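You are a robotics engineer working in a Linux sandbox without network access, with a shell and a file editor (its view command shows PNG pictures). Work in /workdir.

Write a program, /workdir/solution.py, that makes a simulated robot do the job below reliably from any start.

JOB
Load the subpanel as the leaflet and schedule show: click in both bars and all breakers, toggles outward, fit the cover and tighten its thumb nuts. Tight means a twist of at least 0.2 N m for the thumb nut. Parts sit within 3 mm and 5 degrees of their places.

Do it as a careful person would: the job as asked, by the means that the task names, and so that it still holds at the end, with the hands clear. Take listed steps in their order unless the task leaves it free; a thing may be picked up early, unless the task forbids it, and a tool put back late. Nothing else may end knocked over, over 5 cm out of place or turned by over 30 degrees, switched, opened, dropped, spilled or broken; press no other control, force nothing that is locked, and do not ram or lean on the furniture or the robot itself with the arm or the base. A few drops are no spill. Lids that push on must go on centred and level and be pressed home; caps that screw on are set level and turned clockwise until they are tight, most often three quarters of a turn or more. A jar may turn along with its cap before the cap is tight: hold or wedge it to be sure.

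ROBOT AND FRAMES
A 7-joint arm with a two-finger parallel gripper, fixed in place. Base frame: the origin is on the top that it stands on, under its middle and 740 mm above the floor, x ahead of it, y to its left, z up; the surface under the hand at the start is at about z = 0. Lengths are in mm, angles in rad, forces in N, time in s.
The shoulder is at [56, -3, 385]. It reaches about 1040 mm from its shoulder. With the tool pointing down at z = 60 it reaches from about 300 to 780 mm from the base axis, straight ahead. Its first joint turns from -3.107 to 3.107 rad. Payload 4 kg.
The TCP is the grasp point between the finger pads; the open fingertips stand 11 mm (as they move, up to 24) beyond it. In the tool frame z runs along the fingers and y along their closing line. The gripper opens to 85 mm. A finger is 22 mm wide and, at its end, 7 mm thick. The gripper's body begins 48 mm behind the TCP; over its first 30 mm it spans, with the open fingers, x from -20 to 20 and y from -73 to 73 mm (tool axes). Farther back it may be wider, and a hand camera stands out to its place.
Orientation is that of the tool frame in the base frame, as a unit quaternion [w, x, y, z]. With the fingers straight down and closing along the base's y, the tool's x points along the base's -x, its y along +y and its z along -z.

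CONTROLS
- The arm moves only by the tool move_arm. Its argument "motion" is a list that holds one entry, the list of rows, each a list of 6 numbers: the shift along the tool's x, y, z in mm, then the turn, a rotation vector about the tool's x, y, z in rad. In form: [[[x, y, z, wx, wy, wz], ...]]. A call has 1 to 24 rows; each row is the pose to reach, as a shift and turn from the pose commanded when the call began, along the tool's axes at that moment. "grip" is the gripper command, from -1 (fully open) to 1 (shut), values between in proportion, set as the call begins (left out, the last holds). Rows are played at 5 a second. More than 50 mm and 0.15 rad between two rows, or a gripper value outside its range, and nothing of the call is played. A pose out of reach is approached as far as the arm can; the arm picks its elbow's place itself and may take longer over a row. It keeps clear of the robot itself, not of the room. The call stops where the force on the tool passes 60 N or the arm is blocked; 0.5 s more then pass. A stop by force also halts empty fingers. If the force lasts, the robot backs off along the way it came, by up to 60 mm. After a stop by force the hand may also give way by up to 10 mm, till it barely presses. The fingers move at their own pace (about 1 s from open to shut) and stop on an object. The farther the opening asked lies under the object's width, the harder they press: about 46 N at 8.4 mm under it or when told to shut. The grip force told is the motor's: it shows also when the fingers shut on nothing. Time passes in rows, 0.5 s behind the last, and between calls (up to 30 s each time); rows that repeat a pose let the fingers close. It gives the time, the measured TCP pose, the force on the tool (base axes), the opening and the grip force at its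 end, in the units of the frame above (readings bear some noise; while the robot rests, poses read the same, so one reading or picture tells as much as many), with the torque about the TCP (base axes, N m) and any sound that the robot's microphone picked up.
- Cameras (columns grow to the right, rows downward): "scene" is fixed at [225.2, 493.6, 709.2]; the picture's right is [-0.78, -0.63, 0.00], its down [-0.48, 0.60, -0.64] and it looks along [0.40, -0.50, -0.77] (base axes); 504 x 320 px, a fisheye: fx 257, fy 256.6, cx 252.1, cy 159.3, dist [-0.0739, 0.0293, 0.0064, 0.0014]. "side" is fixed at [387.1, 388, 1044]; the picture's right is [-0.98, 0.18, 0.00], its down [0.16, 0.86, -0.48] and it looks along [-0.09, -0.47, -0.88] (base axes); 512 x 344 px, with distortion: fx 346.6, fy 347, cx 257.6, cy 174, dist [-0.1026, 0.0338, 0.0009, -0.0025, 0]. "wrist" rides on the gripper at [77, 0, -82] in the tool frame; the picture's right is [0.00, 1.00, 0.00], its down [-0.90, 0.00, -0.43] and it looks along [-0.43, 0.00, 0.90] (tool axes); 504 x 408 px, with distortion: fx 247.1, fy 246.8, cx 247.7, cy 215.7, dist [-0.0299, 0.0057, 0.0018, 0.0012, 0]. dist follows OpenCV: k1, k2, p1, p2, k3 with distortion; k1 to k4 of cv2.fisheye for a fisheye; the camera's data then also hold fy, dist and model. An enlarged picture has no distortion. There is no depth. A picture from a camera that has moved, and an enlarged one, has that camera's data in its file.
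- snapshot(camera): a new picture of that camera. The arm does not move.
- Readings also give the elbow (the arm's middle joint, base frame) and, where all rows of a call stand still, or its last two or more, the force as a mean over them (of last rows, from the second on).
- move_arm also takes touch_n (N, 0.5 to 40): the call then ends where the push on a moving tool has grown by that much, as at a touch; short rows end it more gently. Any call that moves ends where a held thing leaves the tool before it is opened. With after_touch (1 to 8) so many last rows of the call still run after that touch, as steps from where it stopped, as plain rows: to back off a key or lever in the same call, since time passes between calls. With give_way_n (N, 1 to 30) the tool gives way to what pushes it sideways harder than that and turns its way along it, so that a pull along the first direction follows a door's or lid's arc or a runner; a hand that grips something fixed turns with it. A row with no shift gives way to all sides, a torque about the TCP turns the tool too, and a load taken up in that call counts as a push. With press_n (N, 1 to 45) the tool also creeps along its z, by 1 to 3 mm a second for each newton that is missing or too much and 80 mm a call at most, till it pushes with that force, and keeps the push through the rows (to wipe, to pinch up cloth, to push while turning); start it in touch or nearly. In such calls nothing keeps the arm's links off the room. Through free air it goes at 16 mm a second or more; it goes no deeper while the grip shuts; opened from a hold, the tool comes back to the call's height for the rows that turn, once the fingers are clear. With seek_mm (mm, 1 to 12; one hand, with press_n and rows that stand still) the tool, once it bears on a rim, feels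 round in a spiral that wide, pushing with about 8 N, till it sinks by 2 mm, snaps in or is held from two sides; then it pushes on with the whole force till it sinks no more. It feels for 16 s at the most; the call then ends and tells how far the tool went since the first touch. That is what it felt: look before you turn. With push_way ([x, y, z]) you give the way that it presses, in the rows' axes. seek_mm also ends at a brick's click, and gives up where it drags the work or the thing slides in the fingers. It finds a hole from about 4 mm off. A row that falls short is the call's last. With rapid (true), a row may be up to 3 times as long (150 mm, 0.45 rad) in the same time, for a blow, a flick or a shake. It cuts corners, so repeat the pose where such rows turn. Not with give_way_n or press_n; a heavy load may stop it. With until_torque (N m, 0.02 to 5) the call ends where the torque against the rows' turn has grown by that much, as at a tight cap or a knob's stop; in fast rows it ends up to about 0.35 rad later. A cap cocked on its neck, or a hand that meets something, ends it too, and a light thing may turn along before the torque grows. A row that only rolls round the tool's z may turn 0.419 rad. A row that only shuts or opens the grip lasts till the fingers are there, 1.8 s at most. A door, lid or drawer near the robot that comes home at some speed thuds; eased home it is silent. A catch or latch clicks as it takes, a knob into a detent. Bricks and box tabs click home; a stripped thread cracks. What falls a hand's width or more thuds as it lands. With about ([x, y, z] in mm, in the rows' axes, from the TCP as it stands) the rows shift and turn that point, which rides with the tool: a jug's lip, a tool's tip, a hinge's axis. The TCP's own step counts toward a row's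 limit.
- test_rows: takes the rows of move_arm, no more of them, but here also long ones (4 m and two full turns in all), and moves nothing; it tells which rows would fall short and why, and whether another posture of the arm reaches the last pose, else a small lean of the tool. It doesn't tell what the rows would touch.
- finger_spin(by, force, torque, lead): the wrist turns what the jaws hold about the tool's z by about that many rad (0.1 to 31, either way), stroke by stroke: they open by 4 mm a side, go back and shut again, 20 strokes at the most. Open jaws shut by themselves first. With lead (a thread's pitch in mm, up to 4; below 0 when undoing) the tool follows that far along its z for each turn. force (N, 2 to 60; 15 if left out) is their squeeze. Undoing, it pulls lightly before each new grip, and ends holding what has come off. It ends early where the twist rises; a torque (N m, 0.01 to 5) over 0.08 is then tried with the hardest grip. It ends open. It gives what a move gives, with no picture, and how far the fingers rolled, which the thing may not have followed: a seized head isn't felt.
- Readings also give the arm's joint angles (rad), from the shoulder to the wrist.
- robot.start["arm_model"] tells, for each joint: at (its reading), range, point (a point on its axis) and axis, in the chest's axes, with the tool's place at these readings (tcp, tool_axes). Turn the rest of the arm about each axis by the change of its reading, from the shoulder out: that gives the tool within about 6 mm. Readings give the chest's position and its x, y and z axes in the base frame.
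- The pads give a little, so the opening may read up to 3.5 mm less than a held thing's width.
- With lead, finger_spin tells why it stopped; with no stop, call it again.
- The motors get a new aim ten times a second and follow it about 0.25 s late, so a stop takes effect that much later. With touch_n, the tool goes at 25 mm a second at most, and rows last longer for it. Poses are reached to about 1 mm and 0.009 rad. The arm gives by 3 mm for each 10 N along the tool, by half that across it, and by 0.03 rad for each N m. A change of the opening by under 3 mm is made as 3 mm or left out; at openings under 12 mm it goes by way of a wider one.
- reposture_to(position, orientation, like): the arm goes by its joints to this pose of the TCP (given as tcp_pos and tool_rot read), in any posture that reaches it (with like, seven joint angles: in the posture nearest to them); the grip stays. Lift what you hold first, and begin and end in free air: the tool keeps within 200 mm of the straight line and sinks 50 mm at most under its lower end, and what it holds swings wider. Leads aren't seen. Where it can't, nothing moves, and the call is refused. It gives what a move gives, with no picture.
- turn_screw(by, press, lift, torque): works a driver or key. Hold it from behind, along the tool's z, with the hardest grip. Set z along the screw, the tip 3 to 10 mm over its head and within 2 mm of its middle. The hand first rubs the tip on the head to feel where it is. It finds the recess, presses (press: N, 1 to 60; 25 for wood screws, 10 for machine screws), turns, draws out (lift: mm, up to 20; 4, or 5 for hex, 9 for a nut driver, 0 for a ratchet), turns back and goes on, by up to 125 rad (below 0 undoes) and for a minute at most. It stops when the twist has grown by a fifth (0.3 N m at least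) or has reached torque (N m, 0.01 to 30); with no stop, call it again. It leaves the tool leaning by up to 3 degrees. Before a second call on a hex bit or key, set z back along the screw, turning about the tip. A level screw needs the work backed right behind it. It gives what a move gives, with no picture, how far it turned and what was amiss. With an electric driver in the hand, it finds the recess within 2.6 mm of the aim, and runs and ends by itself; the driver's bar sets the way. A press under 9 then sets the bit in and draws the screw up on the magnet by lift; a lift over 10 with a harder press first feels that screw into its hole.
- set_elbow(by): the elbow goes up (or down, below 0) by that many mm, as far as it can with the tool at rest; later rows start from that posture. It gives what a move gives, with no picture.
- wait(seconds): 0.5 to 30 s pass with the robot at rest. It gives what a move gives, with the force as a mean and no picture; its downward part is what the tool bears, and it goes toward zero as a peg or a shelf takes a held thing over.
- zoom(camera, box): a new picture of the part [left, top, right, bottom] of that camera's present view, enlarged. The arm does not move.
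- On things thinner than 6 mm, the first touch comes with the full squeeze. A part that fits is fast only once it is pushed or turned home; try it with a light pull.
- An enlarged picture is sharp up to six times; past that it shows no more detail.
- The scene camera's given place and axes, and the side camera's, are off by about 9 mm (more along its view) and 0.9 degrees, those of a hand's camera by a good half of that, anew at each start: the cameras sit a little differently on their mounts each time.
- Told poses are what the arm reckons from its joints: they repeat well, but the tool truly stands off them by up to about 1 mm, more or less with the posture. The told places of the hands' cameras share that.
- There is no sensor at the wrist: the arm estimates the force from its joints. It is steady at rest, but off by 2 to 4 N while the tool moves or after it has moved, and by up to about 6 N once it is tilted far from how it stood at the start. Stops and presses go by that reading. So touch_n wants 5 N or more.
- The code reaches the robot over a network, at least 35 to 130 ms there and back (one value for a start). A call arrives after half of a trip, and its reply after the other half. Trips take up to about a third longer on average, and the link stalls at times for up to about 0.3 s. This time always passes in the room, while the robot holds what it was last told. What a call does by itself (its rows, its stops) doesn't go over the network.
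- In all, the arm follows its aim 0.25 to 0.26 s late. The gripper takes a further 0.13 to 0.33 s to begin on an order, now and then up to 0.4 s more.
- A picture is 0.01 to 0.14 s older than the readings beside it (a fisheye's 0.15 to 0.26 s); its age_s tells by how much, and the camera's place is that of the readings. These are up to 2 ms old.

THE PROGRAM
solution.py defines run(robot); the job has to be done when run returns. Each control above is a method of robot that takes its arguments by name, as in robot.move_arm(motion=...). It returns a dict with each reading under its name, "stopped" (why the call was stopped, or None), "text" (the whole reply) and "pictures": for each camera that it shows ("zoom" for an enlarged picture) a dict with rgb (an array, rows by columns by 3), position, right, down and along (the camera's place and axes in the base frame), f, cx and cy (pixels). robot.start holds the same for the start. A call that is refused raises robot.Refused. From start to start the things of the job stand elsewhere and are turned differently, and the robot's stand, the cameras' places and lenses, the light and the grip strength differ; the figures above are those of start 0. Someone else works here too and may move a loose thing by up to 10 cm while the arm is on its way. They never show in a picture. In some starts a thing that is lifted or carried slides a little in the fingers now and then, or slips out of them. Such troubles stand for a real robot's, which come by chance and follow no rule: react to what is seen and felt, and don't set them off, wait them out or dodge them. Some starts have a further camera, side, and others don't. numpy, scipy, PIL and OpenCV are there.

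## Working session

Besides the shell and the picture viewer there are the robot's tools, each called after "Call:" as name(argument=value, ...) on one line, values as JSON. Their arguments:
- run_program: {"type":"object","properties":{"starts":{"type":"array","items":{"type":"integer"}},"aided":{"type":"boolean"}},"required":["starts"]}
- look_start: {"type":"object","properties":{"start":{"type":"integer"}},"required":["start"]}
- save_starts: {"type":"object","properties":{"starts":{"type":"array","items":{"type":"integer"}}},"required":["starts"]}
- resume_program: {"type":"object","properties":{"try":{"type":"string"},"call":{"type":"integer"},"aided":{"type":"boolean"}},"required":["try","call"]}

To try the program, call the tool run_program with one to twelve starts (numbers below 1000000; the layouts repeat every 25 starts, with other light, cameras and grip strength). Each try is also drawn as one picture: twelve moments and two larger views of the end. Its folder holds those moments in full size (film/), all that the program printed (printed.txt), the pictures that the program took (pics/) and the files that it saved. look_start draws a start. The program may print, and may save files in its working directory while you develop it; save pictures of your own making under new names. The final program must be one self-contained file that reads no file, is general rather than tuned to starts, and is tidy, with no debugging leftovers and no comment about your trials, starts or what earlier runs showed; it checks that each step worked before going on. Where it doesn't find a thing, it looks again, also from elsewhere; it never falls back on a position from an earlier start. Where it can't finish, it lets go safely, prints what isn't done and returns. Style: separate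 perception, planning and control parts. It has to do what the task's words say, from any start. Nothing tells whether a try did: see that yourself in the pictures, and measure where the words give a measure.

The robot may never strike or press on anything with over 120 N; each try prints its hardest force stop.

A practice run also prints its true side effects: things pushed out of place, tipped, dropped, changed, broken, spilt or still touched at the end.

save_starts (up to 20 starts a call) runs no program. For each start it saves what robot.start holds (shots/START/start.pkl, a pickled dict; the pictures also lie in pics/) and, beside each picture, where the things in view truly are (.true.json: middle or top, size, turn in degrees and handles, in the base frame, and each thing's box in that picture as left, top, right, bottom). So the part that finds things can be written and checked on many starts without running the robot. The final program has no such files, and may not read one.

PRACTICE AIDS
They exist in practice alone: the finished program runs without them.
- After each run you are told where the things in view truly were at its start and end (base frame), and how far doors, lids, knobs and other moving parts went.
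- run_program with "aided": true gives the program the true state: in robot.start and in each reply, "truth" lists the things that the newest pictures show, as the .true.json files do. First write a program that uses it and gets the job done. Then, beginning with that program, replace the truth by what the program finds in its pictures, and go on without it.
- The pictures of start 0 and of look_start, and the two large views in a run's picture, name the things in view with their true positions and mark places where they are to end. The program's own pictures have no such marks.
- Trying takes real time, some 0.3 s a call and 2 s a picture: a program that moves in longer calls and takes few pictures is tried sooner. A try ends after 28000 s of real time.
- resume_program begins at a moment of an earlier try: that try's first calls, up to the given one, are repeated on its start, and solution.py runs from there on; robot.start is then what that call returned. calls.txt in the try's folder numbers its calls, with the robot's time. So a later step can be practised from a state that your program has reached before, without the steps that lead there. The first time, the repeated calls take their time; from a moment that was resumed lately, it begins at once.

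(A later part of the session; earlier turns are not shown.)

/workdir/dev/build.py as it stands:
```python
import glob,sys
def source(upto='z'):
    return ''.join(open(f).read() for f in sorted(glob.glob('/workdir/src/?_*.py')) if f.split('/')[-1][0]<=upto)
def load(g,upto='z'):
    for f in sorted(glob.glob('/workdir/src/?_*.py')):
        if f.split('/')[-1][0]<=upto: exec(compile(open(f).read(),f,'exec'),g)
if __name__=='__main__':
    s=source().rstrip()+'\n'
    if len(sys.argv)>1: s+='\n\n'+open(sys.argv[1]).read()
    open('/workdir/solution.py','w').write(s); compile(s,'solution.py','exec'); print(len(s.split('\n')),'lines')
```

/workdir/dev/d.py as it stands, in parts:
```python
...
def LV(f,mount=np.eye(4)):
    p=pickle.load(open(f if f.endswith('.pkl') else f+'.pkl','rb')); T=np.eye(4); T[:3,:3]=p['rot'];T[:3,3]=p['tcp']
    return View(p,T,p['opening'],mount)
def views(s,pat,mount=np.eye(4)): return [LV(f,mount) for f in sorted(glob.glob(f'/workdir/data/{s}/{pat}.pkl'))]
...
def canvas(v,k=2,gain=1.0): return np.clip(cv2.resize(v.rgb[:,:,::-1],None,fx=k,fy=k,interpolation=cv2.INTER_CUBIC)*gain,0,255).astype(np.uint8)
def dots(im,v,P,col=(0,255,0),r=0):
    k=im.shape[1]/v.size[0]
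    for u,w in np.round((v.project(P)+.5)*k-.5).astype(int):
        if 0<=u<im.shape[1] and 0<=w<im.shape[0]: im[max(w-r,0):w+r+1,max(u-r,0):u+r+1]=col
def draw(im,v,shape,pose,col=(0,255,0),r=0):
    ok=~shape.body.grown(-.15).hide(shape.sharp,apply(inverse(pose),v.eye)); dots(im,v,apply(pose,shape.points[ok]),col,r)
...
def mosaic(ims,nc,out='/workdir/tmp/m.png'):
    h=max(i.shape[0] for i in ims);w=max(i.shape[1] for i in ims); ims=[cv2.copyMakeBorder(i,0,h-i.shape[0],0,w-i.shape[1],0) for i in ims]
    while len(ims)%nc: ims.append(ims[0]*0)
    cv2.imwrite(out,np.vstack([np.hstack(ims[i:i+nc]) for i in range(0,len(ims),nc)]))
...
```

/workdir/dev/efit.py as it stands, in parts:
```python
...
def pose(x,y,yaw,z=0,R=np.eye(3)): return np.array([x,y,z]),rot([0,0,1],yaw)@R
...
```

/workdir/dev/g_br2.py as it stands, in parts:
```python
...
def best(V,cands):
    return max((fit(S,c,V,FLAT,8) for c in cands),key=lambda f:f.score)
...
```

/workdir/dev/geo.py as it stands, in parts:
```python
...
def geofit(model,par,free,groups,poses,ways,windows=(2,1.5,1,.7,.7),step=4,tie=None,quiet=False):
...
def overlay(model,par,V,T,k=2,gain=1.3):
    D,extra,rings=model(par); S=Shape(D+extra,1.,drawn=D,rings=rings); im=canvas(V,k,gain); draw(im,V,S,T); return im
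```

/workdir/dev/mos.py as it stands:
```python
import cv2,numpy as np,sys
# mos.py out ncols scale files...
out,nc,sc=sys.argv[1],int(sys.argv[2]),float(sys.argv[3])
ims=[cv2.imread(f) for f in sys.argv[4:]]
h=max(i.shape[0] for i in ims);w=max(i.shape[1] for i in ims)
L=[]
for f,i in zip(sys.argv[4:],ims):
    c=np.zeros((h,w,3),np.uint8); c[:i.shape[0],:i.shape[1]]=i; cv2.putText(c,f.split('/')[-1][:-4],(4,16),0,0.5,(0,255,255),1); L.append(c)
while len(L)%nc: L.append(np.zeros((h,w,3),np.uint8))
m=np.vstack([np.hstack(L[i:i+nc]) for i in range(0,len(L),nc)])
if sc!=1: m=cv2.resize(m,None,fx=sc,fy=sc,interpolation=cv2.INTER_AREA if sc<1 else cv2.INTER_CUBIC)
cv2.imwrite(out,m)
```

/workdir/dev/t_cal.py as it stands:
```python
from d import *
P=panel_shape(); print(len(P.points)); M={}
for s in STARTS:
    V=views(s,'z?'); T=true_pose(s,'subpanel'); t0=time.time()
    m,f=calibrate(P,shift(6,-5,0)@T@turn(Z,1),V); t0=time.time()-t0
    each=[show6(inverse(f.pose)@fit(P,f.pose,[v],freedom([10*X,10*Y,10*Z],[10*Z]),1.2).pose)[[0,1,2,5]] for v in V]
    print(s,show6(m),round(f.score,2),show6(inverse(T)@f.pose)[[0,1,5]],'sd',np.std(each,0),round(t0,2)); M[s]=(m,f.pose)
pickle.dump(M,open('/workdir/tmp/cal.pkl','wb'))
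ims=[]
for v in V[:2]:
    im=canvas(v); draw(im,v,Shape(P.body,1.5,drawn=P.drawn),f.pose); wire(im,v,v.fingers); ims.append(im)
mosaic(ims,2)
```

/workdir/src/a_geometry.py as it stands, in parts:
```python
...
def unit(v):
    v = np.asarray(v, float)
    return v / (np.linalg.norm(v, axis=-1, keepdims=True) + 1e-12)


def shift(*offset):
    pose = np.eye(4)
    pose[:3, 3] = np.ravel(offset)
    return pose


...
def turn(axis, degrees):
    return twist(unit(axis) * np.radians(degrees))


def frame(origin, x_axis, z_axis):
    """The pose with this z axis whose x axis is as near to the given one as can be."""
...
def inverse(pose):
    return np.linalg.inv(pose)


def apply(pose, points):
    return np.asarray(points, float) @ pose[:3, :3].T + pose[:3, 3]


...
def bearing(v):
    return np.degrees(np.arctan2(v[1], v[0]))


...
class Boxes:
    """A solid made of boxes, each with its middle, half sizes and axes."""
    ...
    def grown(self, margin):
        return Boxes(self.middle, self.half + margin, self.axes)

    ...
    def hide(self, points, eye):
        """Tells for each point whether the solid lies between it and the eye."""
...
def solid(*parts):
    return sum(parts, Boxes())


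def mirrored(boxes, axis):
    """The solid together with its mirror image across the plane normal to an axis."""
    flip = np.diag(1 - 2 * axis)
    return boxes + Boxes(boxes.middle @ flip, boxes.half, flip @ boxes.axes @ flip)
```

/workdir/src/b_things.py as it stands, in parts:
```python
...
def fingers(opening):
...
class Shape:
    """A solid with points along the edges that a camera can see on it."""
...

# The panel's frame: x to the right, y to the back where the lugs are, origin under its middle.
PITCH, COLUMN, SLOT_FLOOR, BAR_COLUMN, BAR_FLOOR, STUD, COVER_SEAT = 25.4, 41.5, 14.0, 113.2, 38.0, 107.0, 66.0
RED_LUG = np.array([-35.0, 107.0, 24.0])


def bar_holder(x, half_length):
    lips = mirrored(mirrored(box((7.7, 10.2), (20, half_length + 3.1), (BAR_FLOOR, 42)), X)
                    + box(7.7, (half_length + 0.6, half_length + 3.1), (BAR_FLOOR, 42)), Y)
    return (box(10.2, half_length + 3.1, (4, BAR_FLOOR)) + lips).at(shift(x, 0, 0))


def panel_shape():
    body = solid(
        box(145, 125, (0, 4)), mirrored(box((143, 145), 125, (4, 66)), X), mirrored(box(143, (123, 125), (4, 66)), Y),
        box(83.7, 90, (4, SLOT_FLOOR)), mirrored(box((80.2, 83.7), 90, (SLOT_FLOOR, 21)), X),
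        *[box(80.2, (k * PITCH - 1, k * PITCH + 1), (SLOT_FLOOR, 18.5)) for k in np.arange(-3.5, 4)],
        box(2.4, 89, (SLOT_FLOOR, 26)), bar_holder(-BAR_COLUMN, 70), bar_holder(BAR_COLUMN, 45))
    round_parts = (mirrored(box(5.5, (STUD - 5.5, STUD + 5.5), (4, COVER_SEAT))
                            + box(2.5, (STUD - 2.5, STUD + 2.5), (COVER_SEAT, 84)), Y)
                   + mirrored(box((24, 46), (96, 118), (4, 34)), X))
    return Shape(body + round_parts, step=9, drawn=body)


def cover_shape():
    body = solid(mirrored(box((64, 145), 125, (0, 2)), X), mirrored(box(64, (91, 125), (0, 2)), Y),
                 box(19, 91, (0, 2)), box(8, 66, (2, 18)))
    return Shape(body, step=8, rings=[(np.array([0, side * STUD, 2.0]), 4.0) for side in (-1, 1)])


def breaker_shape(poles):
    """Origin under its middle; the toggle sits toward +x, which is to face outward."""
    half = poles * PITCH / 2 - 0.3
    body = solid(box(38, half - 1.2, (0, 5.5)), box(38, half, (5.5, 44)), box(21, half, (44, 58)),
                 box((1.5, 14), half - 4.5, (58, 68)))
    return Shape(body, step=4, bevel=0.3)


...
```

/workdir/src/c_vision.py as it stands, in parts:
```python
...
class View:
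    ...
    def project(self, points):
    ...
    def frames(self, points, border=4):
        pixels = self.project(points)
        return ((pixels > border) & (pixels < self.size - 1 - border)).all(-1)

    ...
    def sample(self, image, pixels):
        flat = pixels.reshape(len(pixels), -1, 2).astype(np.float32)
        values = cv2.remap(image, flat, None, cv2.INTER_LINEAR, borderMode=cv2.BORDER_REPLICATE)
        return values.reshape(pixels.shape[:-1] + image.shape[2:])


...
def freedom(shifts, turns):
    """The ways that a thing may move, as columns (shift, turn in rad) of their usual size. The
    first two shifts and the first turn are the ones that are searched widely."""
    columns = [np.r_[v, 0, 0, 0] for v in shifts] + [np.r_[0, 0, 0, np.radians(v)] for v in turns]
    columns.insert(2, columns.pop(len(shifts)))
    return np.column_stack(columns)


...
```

View /workdir/tmp/m.png

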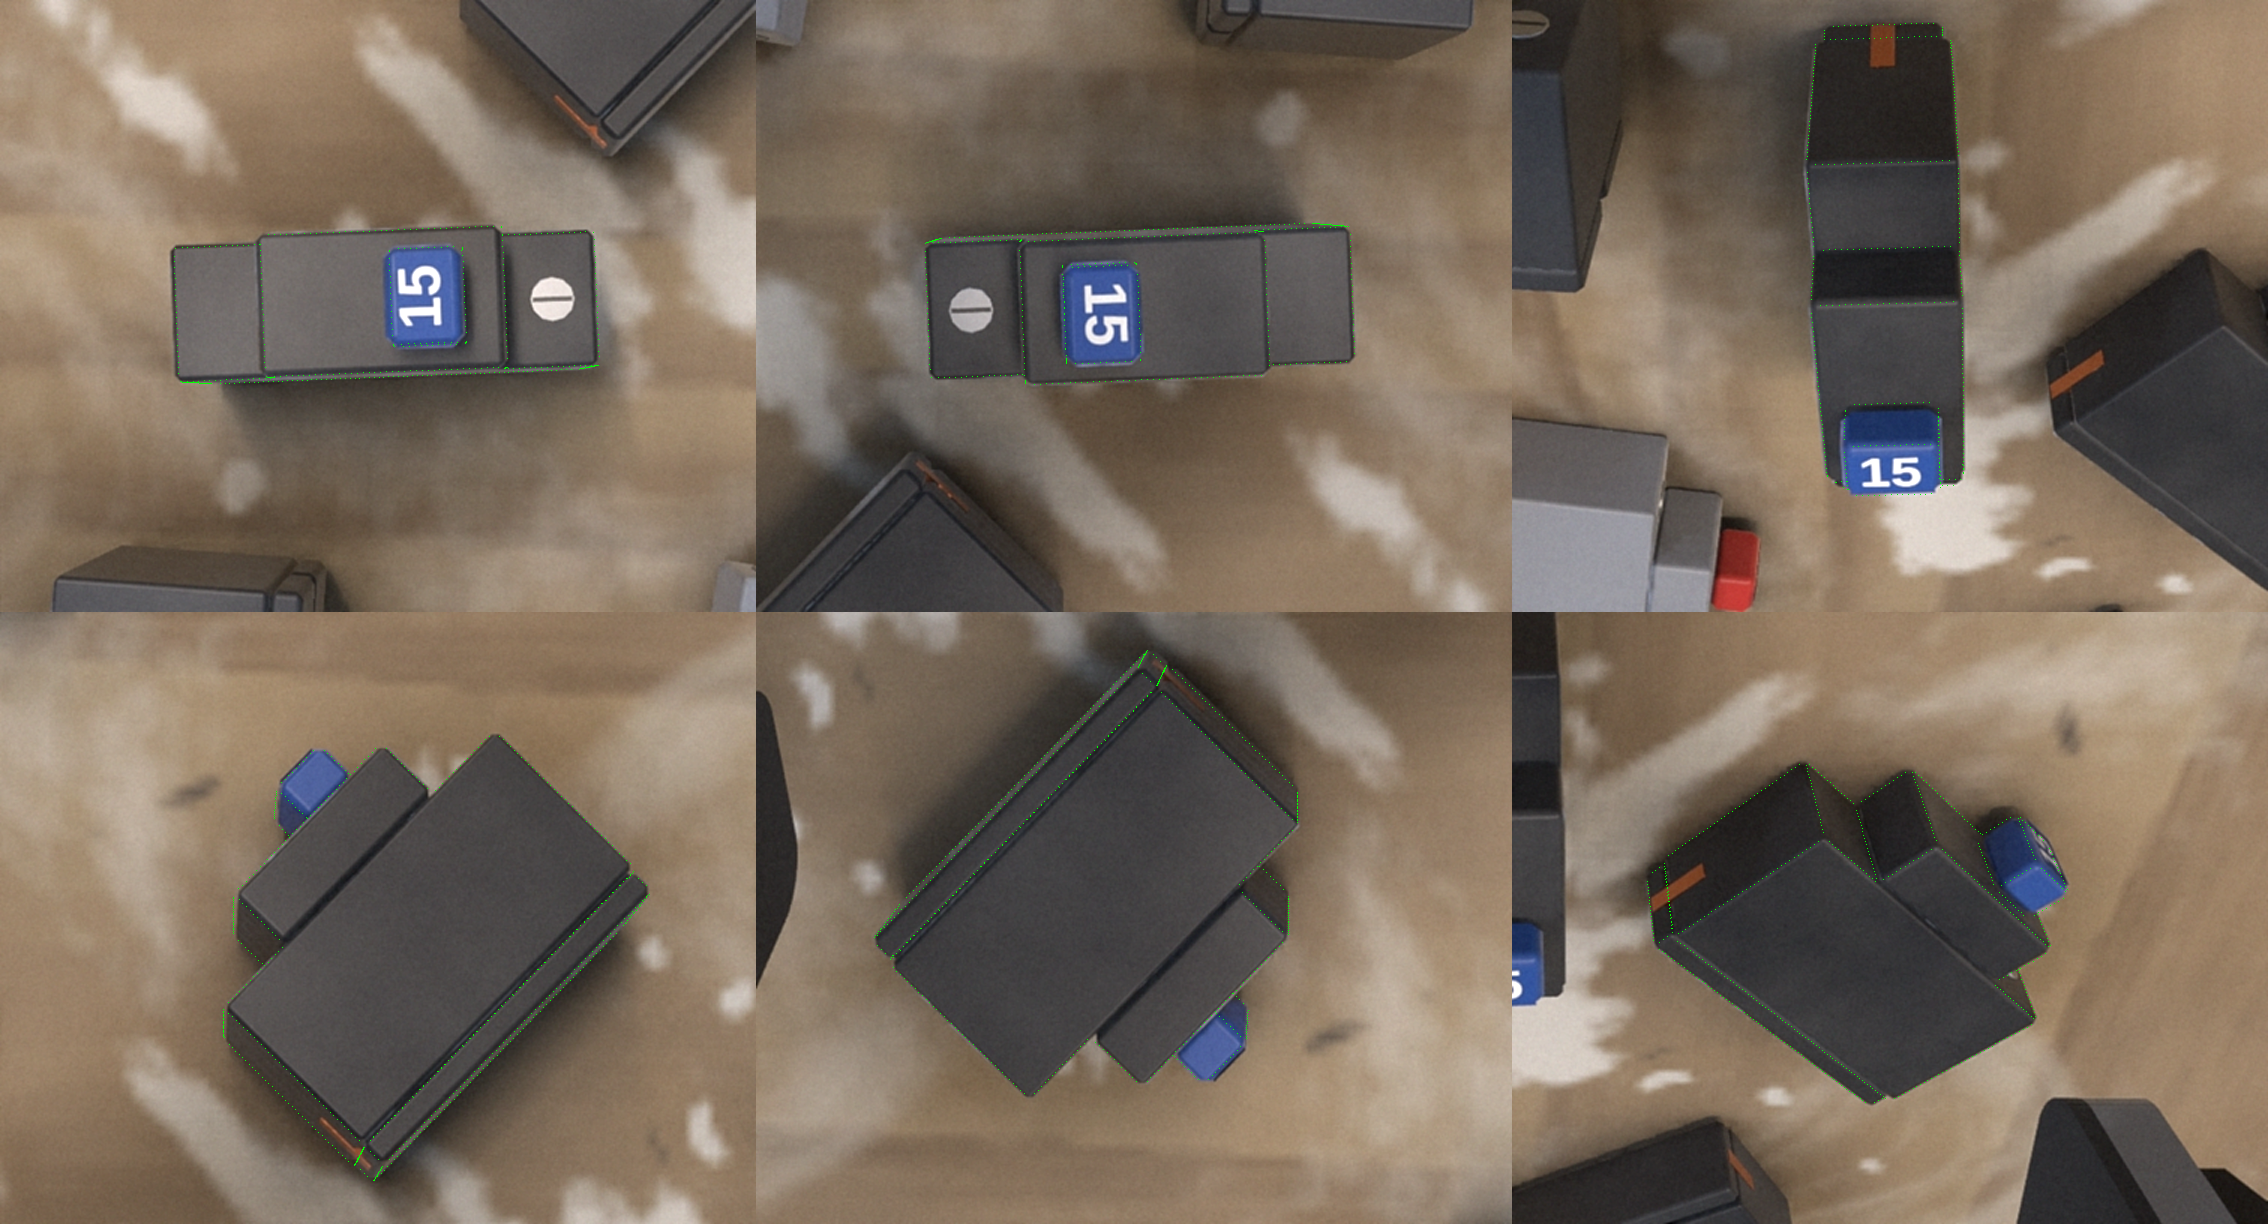

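```bash
cd /workdir; python dev/mos.py tmp/m.png 4 1 runs/007_start8/c{0,1,2,3,4}_3.png runs/007_start8/c{0,2,3}_4.png runs/010_start8/{nut,nut2,cov2}.png runs/008_start8/held2.png
```

```text
(no output)
```

View /workdir/tmp/m.png

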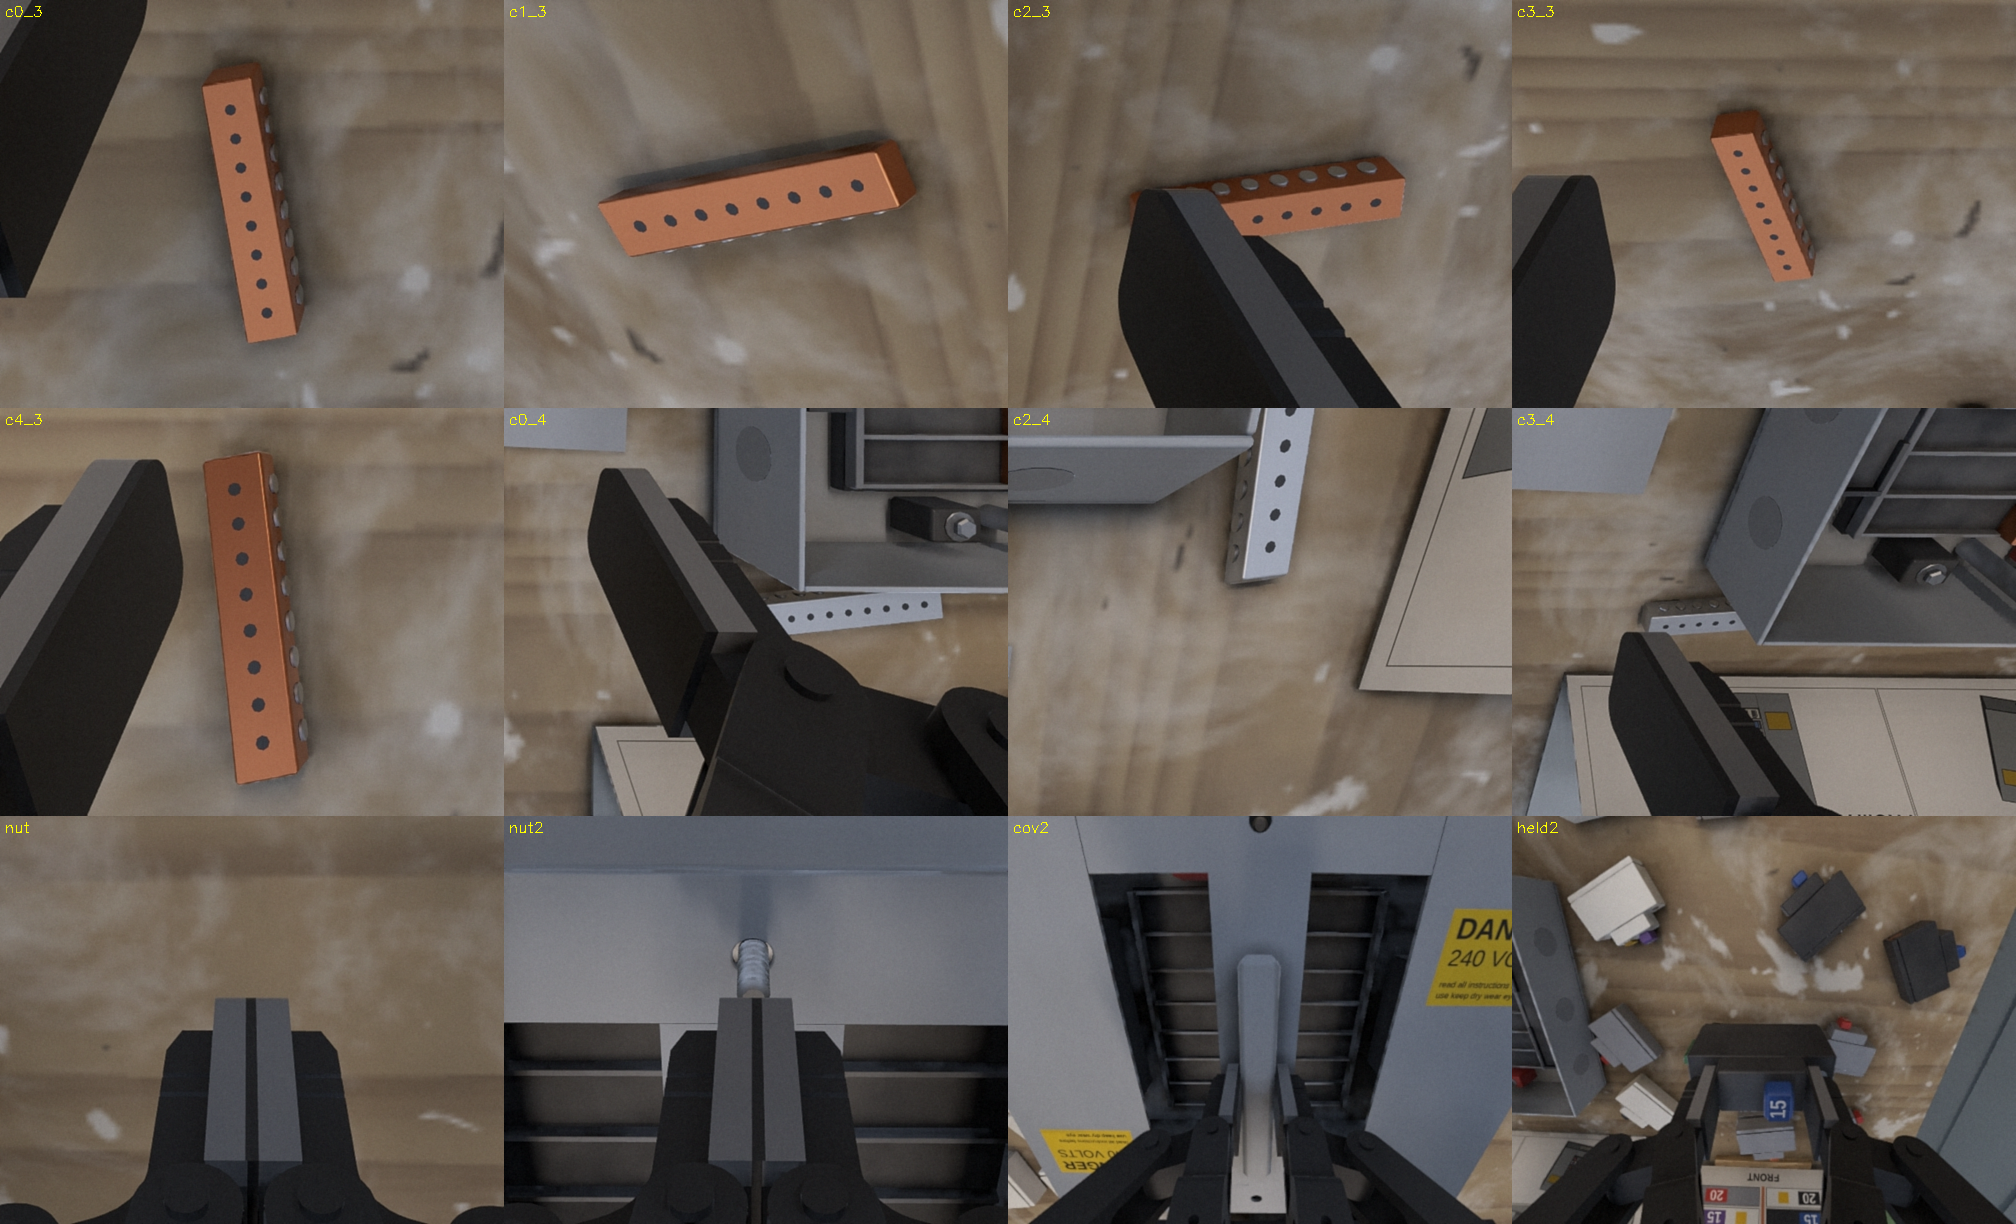

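```bash
cd /workdir; python - <<'E'
s=open('src/b_things.py').read()
a=s.index("# The panel's frame"); b=s.index("def cover_shape")
s=s[:a]+'''# The panel's frame: x to the right, y to the back where the lugs are, origin under its middle.
PITCH, COLUMN, SLOT_FLOOR = 25.4, 41.5, 14.0
BAR_COLUMN, BAR_FLOOR = 113.0, 38.0
STUD, STUD_TOP, COVER_SEAT = 107.0, 84.0, 66.0


def bar_holder(x, half_length):
    lips = mirrored(mirrored(box((7.7, 10.2), (20, half_length + 3.1), (BAR_FLOOR, 41.7)), X)
                    + box(7.7, (half_length + 0.7, half_length + 3.1), (BAR_FLOOR, 41.7)), Y)
    return (box(10.2, half_length + 3.1, (4, BAR_FLOOR)) + lips).at(shift(x, 0, 0))


def panel_shape():
    walls = mirrored(box((142.3, 144.8), 124.8, (4, 65.6)), X) + mirrored(box(142.3, (122.3, 124.8), (4, 65.6)), Y)
    slots = solid(box(84, 91, (4, SLOT_FLOOR)), mirrored(box((80.3, 84), 90, (SLOT_FLOOR, 21.4)), X),
                  *[box(80.3, (k * PITCH - 1, k * PITCH + 1), (SLOT_FLOOR, 18.8)) for k in np.arange(-3.5, 4)],
                  box(2.4, 89.5, (SLOT_FLOOR, 25.4)))
    body = solid(box(144.8, 124.8, (0, 4)), walls, slots, bar_holder(-BAR_COLUMN, 70), bar_holder(BAR_COLUMN, 45),
                 mirrored(box((27.3, 52.3), (98, 115), (4, 29)), X))
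    studs = mirrored(box(5.5, (STUD - 5.5, STUD + 5.5), (4, COVER_SEAT))
                     + box(2.5, (STUD - 2.5, STUD + 2.5), (COVER_SEAT, STUD_TOP)), Y)
    return Shape(body + studs + mirrored(box((33, 47), (100, 114), (29, 35)), X), step=9, drawn=body)


'''+s[b:]
s=s.replace("box(38, half - 1.2, (0, 5.5)), box(38, half, (5.5, 44))","box(38, half - 1.4, (0, 5.4)), box(38, half, (5.4, 44))").replace("box((1.5, 14), half - 4.5, (58, 68))","box((1.2, 13.9), half - 4.3, (58, 68))").replace("bevel=0.3)","bevel=0.35)")
open('src/b_things.py','w').write(s)
E
python dev/t_cal.py; cat > dev/g_c2.py <<'E'
from geo import *
M=pickle.load(open('tmp/cal.pkl','rb')); m,T=M[8]
W=freedom([10*X,10*Y,.3*Z],[10*Z,.1*X,.1*Y])
def groups(pat,S,T0):
    V=[LV(f,m) for f in sorted(glob.glob(f'runs/007_start8/{pat}.pkl'))]; f=fit(S,T0,V,FLAT,8); G={}
    for v in V: G.setdefault(tuple(v.eye.round()),[]).append(v)
    G=list(G.values()); return G,[fit(S,f.pose,g,W,2).pose for g in G]
def cover(p):
    globals().update(p)
    return solid(mirrored(box((w1,ox),oy,(0,2)),X),mirrored(box(w1,(wy,oy),(0,2)),Y),box(w0,wy,(0,2)),box(hx,hy,(2,hz))),Boxes(),[(np.array([0,s*sy,2.]),sr) for s in(-1,1)]
G,poses=groups('c?_[012]',cover_shape(),shift(254,-234,0)@turn(Z,-92))
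par=dict(w1=64,w0=19,wy=91,ox=145,oy=125,hx=8,hy=66,hz=18,sy=107,sr=4); par,poses=geofit(cover,par,list(par),G,poses,W,step=3)
ims=[overlay(cover,par,G[0][0],poses[0],1.5),overlay(cover,par,G[2][0],poses[2],1.5)]
def bar(p):
    globals().update(p); return box(w,l,(0,h)),Boxes(),[(np.array([o,c+(k-3.5)*pt,h]),r) for k in range(8)]
G,poses=groups('c?_3',Shape(box(8.5,45,(0,14)),3),shift(503,-310,0)@turn(Z,-79))
par=dict(w=8.5,l=45,h=14,o=0,c=0,pt=10,r=1.8); par,poses=geofit(bar,par,list(par),G,poses,W,step=1.5)
ims+=[overlay(bar,par,G[i][0],poses[i],1.5) for i in(0,1,4)]
v=LV('runs/007_start8/c0_4',m); S=Shape(box(8,70,(0,14)),2); f=fit(S,shift(469,-1,0)@turn(Z,7),[LV(f,m) for f in glob.glob('runs/007_start8/c?_4.pkl')],FLAT,6,panel_shape().body.at(T)); im=canvas(v,1.5); draw(im,v,S,f.pose); dots(im,v,apply(f.pose,[[0,10*k,14] for k in range(-6,7)]),(0,0,255),1); ims.append(im)
mosaic(ims,3)
E
python dev/g_c2.py
```

```text
1740
0 [0.57 1.19 0.54 0.38 0.22 0.13] 0.81 [0.23 0.53 0.23] sd [0.02 0.09 0.11 0.02] 0.84
1 [ 1.23 -2.22 -0.19  0.22  0.58 -0.14] 0.74 [0.96 0.93 0.21] sd [0.05 0.31 0.12 0.02] 0.84
2 [-0.42  2.03 12.42  0.46  0.14  0.86] 0.67 [ 1.6   0.29 -0.42] sd [0.23 0.09 0.15 0.04] 0.85
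3 [ 4.97  2.32  6.24 -0.22 -0.38  0.64] 0.71 [ 0.74 -0.87 -0.27] sd [0.1  0.39 0.04 0.02] 0.88
4 [-0.73 -3.45 -7.81 -0.02  0.24  0.18] 0.74 [ 1.65 -0.66 -0.13] sd [0.22 0.25 0.1  0.05] 0.88
5 [ 3.04 -1.66 -5.17  0.32  0.37 -0.3 ] 0.74 [-0.97  0.54  0.  ] sd [0.13 0.18 0.07 0.02] 0.87
6 [ 0.99  0.38 -8.61 -0.17  0.    0.72] 0.76 [ 0.11  0.86 -0.3 ] sd [0.23 0.08 0.09 0.06] 0.86
7 [-0.65  2.17 -3.1  -0.31 -0.15  0.76] 0.72 [-0.78  0.4   0.4 ] sd [0.05 0.07 0.06 0.02] 0.84
8 [-0.66  0.03  0.75 -0.19 -0.02 -0.3 ] 0.76 [-0.05  1.   -0.06] sd [0.11 0.01 0.15 0.03] 0.82
11 [-0.47  4.34 -0.08  0.35  0.38 -0.62] 0.76 [-0.93  0.29 -0.2 ] sd [0.14 0.14 0.1  0.06] 0.81
13 [-0.96 -1.07 -8.56 -0.09  0.31  0.42] 0.79 [-0.71  0.08  0.11] sd [0.11 0.08 0.05 0.02] 0.83
15 [-2.48  1.03 -4.97 -0.04 -0.1  -0.1 ] 0.76 [-0.96  0.97  0.24] sd [0.08 0.11 0.2  0.05] 0.81
18 [ 0.43  5.48  6.04  0.01 -0.24 -0.16] 0.66 [-0.38 -1.3  -0.05] sd [0.31 0.41 0.2  0.01] 0.8
20 [ 2.38 -1.21  8.87  0.29 -0.3  -0.73] 0.71 [-0.53  0.3   0.91] sd [0.41 0.22 0.24 0.05] 0.8
22 [-0.17 -3.31  1.29 -0.02  0.05  0.35] 0.75 [-0.92  0.41 -0.12] sd [0.09 0.06 0.06 0.02] 0.81
score 0.758 rms 0.26 {'w1': 64.17, 'w0': 19.13, 'wy': 91.0, 'ox': 145.08, 'oy': 124.85, 'hx': 6.43, 'hy': 65.37, 'hz': 15.22, 'sy': 106.95, 'sr': 3.89}
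score 0.761 rms 0.131 {'w': 8.42, 'l': 44.37, 'h': 14.04, 'o': 0.1, 'c': 0.27, 'pt': 10.0, 'r': 1.73}
```

View /workdir/tmp/m.png

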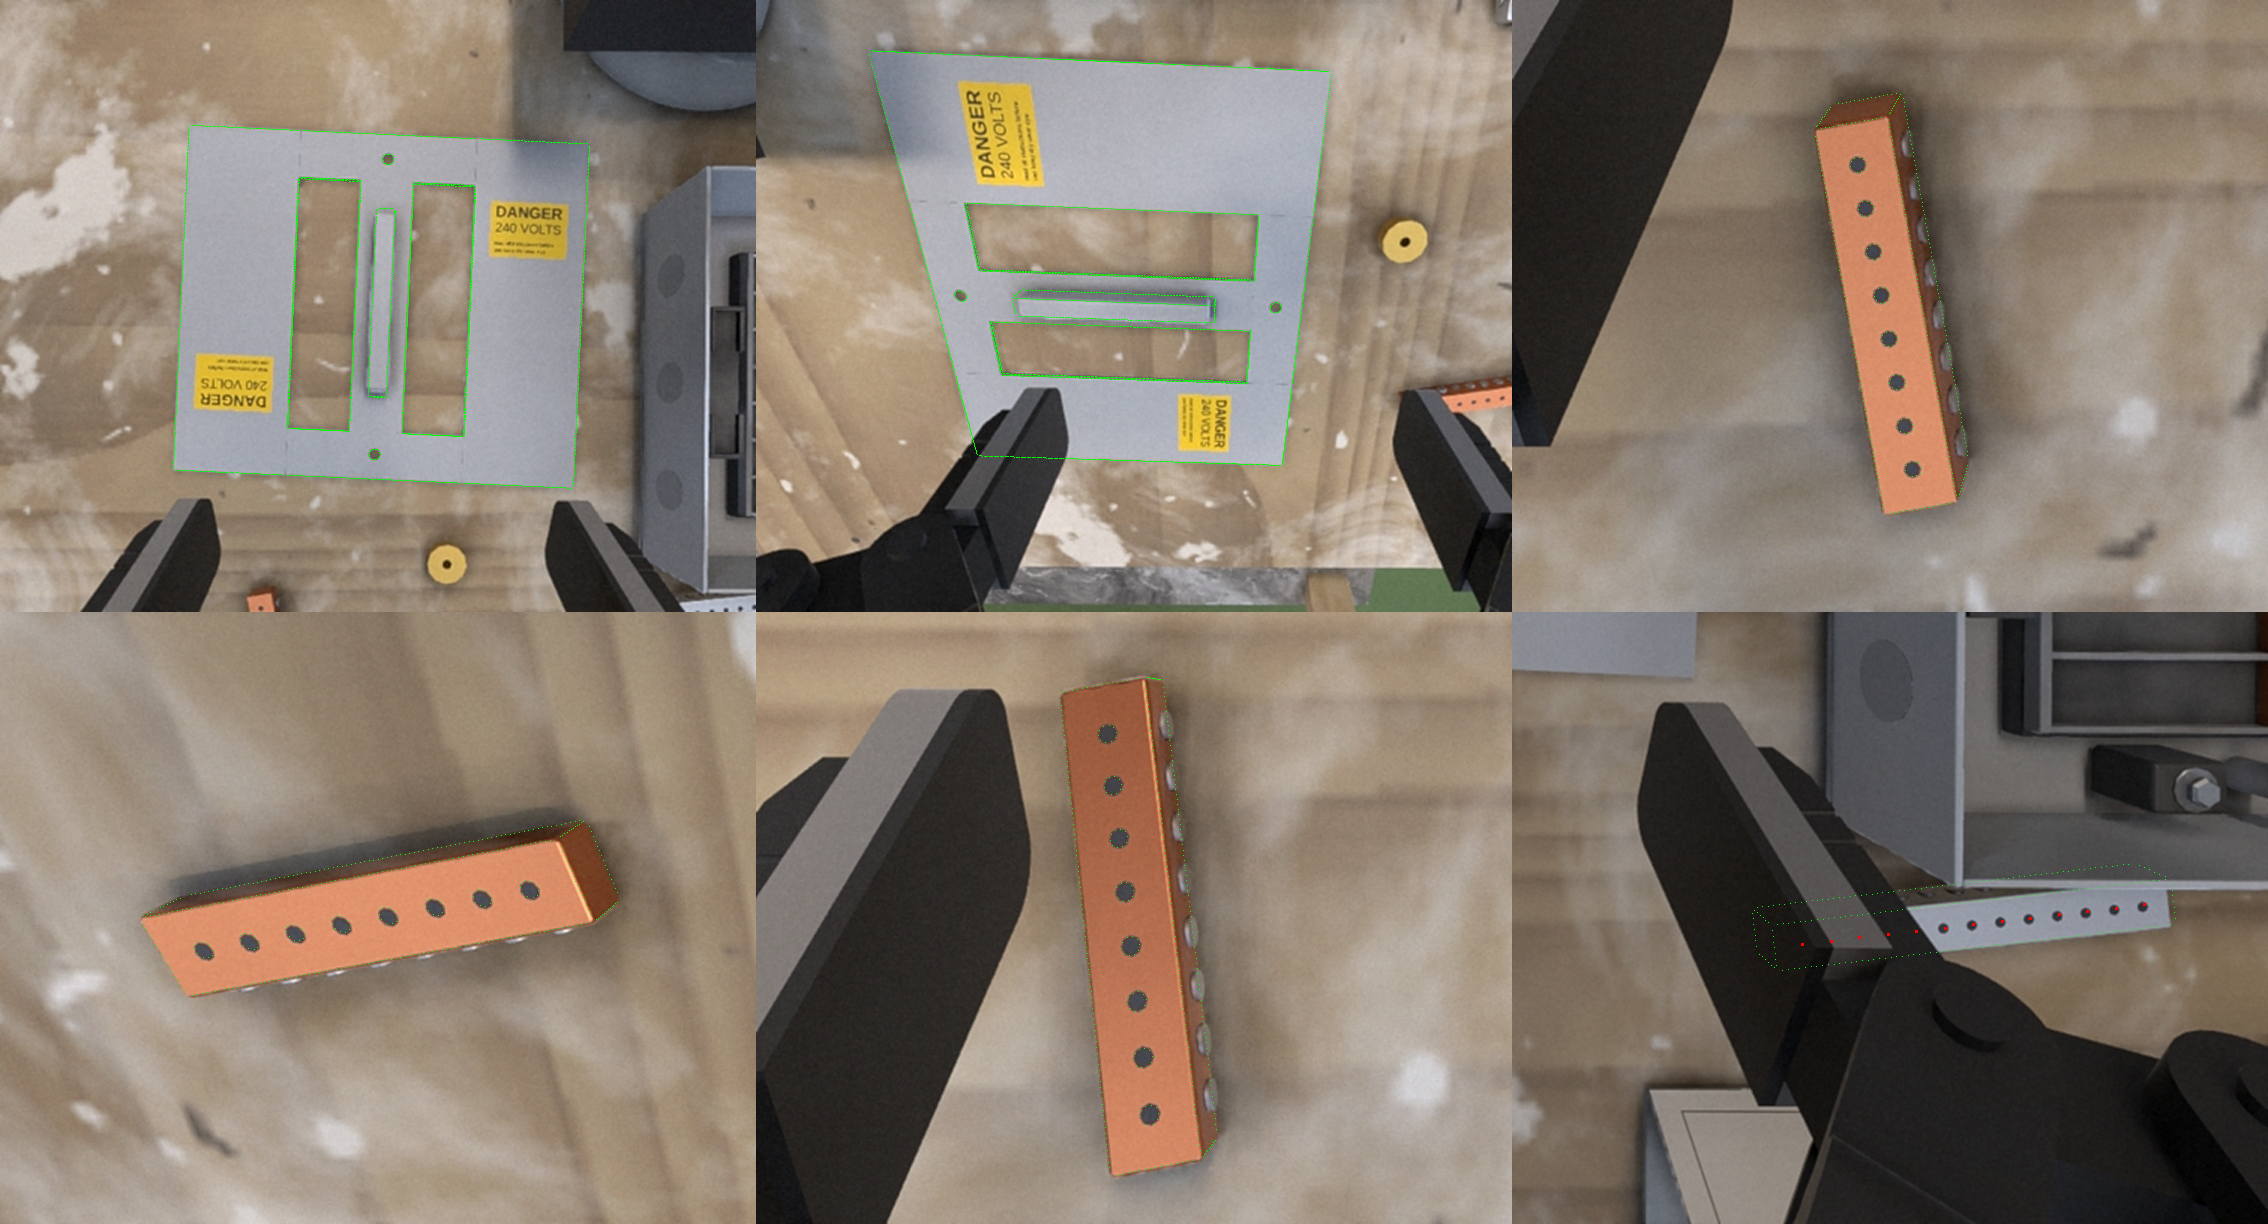

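```bash
cd /workdir; cat > dev/t_board.py <<'E'
from d import *
M=pickle.load(open('tmp/cal.pkl','rb'))
def rays(v,uv):
    K=np.array([[v.focal[0],0,v.centre[0]],[0,v.focal[1],v.centre[1]],[0,0,1]])
    n=cv2.undistortPoints(np.array(uv,float).reshape(-1,1,2),K,np.array(v.distortion,float)).reshape(-1,2); return unit(np.c_[n,np.ones(len(n))]@v.pose[:3,:3].T)
def cloud(V):
    sift=cv2.SIFT_create(contrastThreshold=.02,enable_precise_upscale=True); F=[]
    for v in V:
        k,d=sift.detectAndCompute(cv2.cvtColor(v.rgb,cv2.COLOR_RGB2GRAY),None); F.append((rays(v,[q.pt for q in k]),d))
    P=[]
    for i,j in itertools.combinations(range(len(V)),2):
        m=np.array([(a.queryIdx,a.trainIdx) for a,b in cv2.BFMatcher().knnMatch(F[i][1],F[j][1],k=2) if a.distance<.8*b.distance])
        a,b=F[i][0][m[:,0]],F[j][0][m[:,1]]; t=V[j].eye-V[i].eye; c=np.cross(a,b); cc=(c*c).sum(1)+1e-12
        s=(np.cross(t,b)*c).sum(1)/cc; ok=(abs(c@t)/np.sqrt(cc)<1.5)&(s>100)&(cc>.03); P.append((V[i].eye+a*s[:,None])[ok])
    return np.vstack(P)
def ortho(V,T,xs,ys):
    G=apply(T,np.stack(np.meshgrid(xs,ys,[0.]),-1)[:,:,0].reshape(-1,3)); acc=np.zeros((len(G),3));W=np.zeros(len(G))+1e-9
    for v in V:
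        ok=v.frames(G); ok[ok]=~v.fingers.grown(2).hide(G[ok],v.eye); w=ok*abs(unit(G-v.eye)@T[:3,2])**8
        acc+=v.sample(v.rgb,v.project(G).reshape(len(ys),len(xs),2)).reshape(-1,3)*w[:,None];W+=w
    return (acc/W[:,None]).reshape(len(ys),len(xs),3)[::-1,:,::-1].astype(np.uint8).copy()
if __name__=='__main__':
  ims=[]
  for s in (0,13,8,15):
    m,T=M[s]; V=views(s,'r?',m); P=apply(inverse(T),cloud(V)); P=P[(P[:,2]>30)&(P[:,1]>150)&(P[:,2]<450)&(P[:,1]<500)]
    for sel in (abs(P[:,0])<200,(P[:,0]<-270)&(P[:,0]>-520)):
        Q=P[sel]; best=[]
        for _ in range(200):
            a=Q[np.random.choice(len(Q),3,False)]; n=unit(np.cross(a[1]-a[0],a[2]-a[0])); k=abs((Q-a[0])@n)<2
            if k.sum()>len(best): best=Q[k]
        c=best.mean(0); n=np.linalg.svd(best-c)[2][2]; n*=np.sign(n[2]); x=unit(np.cross(Z,n)); up=np.cross(n,x); o=c-up*c[2]/up[2]; o=o+x*((0 if Q[0,0]>-250 else -380)-o[0])/x[0]
        print(s,len(Q),len(best),'foot',o,'yaw',bearing(x).round(1),'lean',np.degrees(np.arcsin(n[2])).round(1))
        im=ortho(V,T@frame(o,x,n),np.arange(-300,300.),np.arange(-50,450.)); im[49::50,::4]=(0,255,0); im[::4,::50]=(0,255,0); ims.append(im)
  mosaic(ims,4)
E
python dev/t_board.py
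```

```text
0 16 16 foot [  0.   205.77   0.  ] yaw -1.2 lean 29.8
0 3 3 foot [-380.   273.6    0. ] yaw -2.3 lean 24.7
13 24 23 foot [  0.  220.8   0. ] yaw -0.1 lean 29.7Traceback (most recent call last):
  File "/workdir/dev/t_board.py", line 29, in <module>
    a=Q[np.random.choice(len(Q),3,False)]; n=unit(np.cross(a[1]-a[0],a[2]-a[0])); k=abs((Q-a[0])@n)<2
        ~~~~~~~~~~~~~~~~^^^^^^^^^^^^^^^^
  File "numpy/random/mtrand.pyx", line 1020, in numpy.random.mtrand.RandomState.choice
ValueError: Cannot take a larger sample than population when 'replace=False'
```

View /workdir/tmp/m.png

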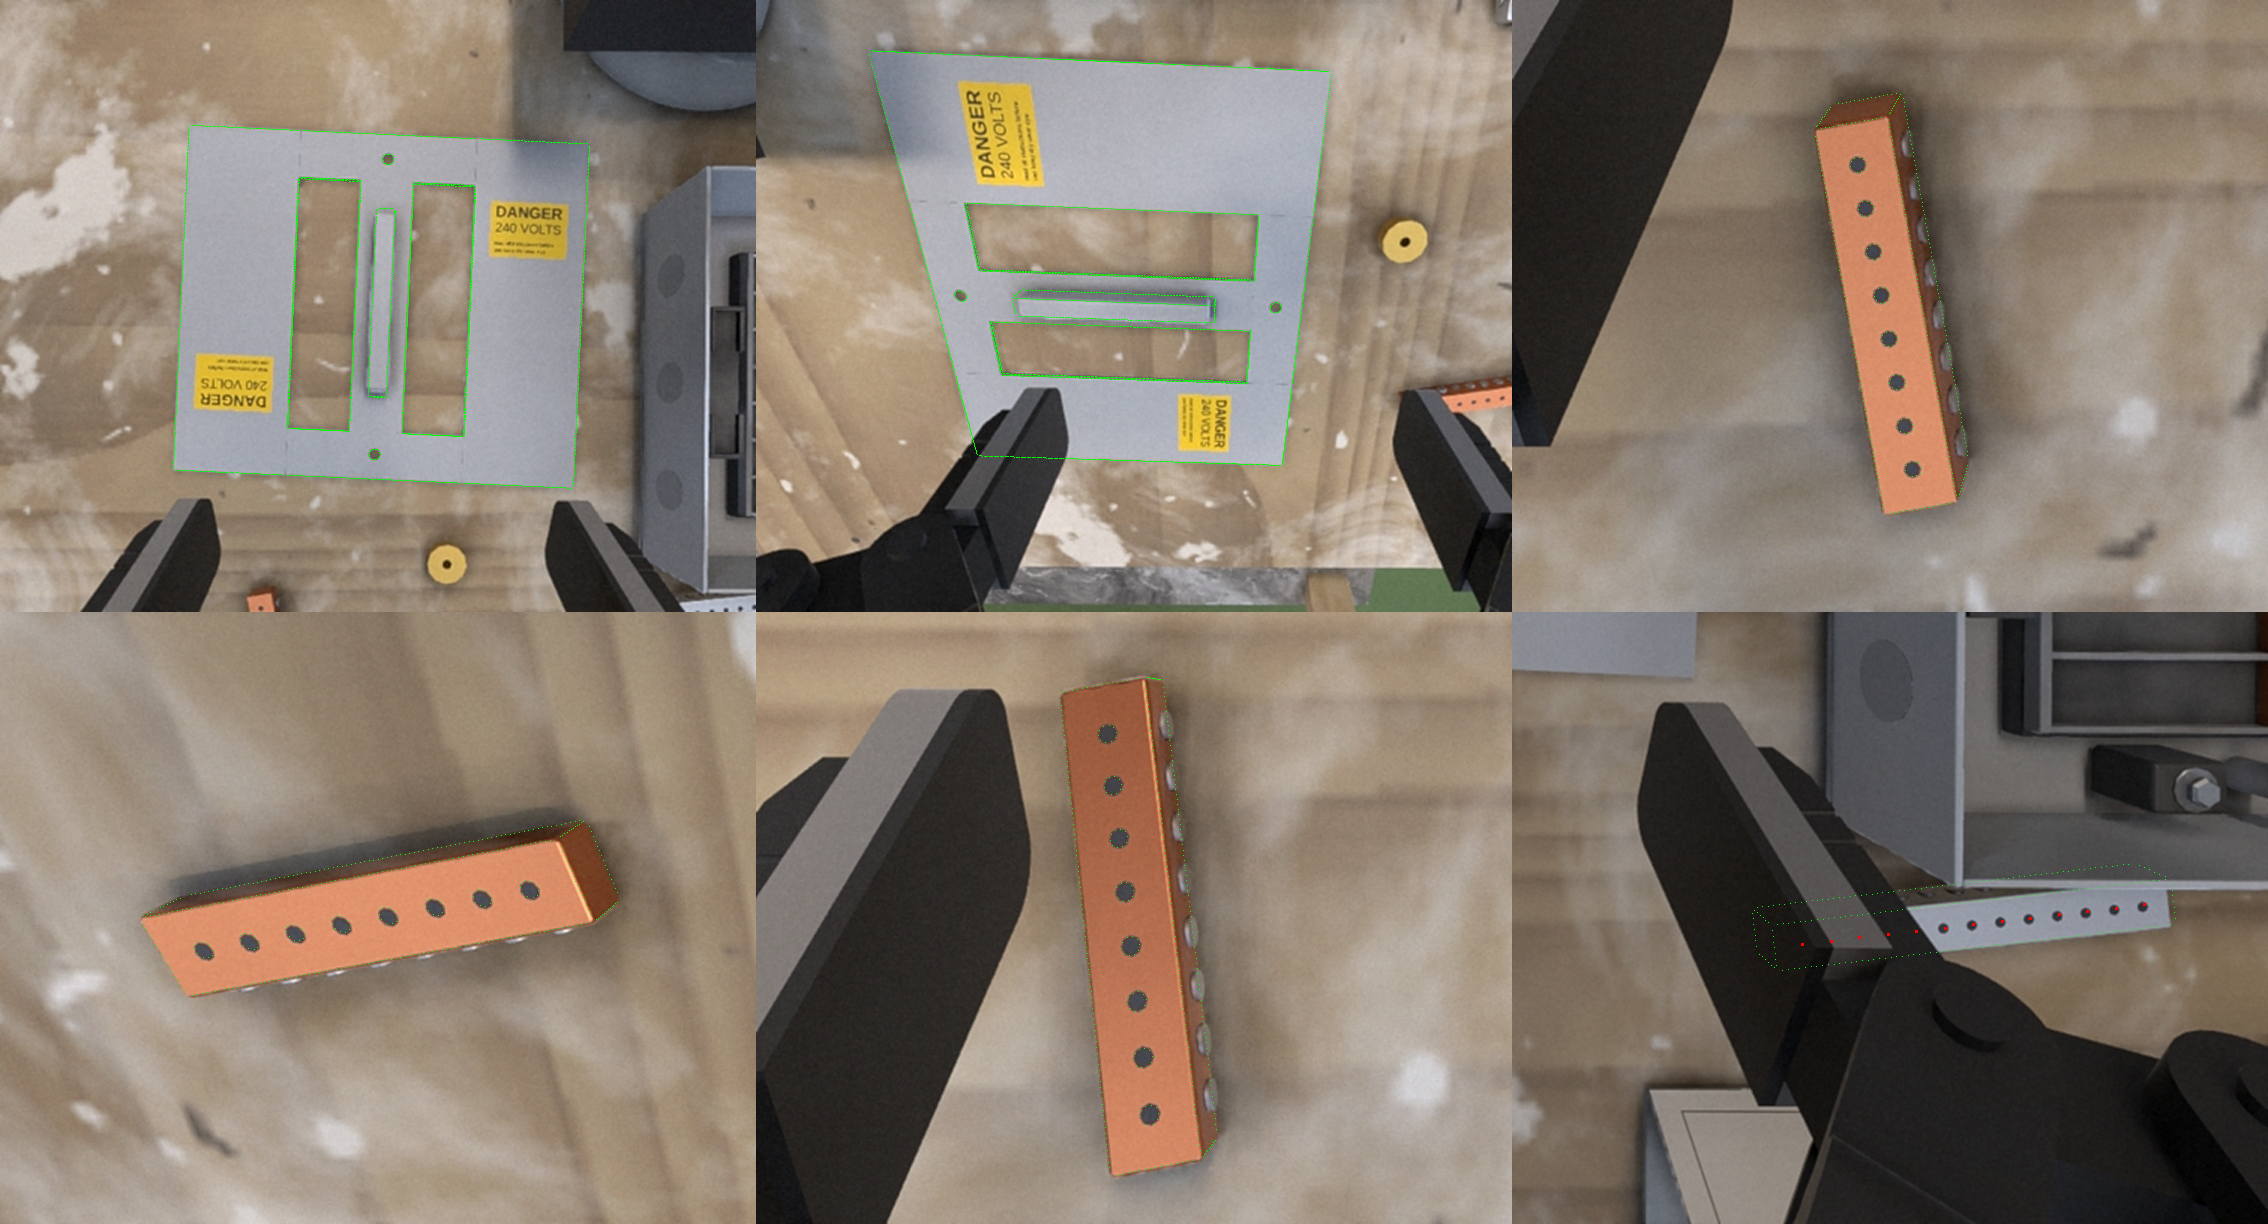

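```bash
cd /workdir; cat > dev/t_b2.py <<'E'
from t_board import *
ims=[]
for s in (0,13,8,15,1,22):
    m,T=M[s]; V=views(s,'r?',m)
    im=ortho(V,T,np.arange(-800,800.,2.5),np.arange(-400,450.,2.5)); im[19::40,::4]=(0,255,0); im[::4,::40]=(0,255,0); cv2.putText(im,str(s),(5,20),0,.7,(0,0,255),2); ims.append(im)
m,T=M[0]; V=views(0,'r?',m)
for o,yaw,lean in(([0,205.8,0],-1.2,30),([-380,273.6,0],-2.3,25)):
    im=ortho(V,T@shift(o)@turn(Z,yaw)@turn(X,90-lean),np.arange(-300,300.,1.25),np.arange(-25,400.,1.25)); im[39::40,::4]=(0,255,0); im[::4,::40]=(0,255,0); ims.append(im)
m,T=M[13]; V=views(13,'r?',m)
im=ortho(V,T@shift(0,220.8,0)@turn(X,60),np.arange(-300,300.,1.25),np.arange(-25,400.,1.25)); im[39::40,::4]=(0,255,0); im[::4,::40]=(0,255,0); ims.append(im)
mosaic(ims,3)
E
python dev/t_b2.py
```

```text
(no output)
```

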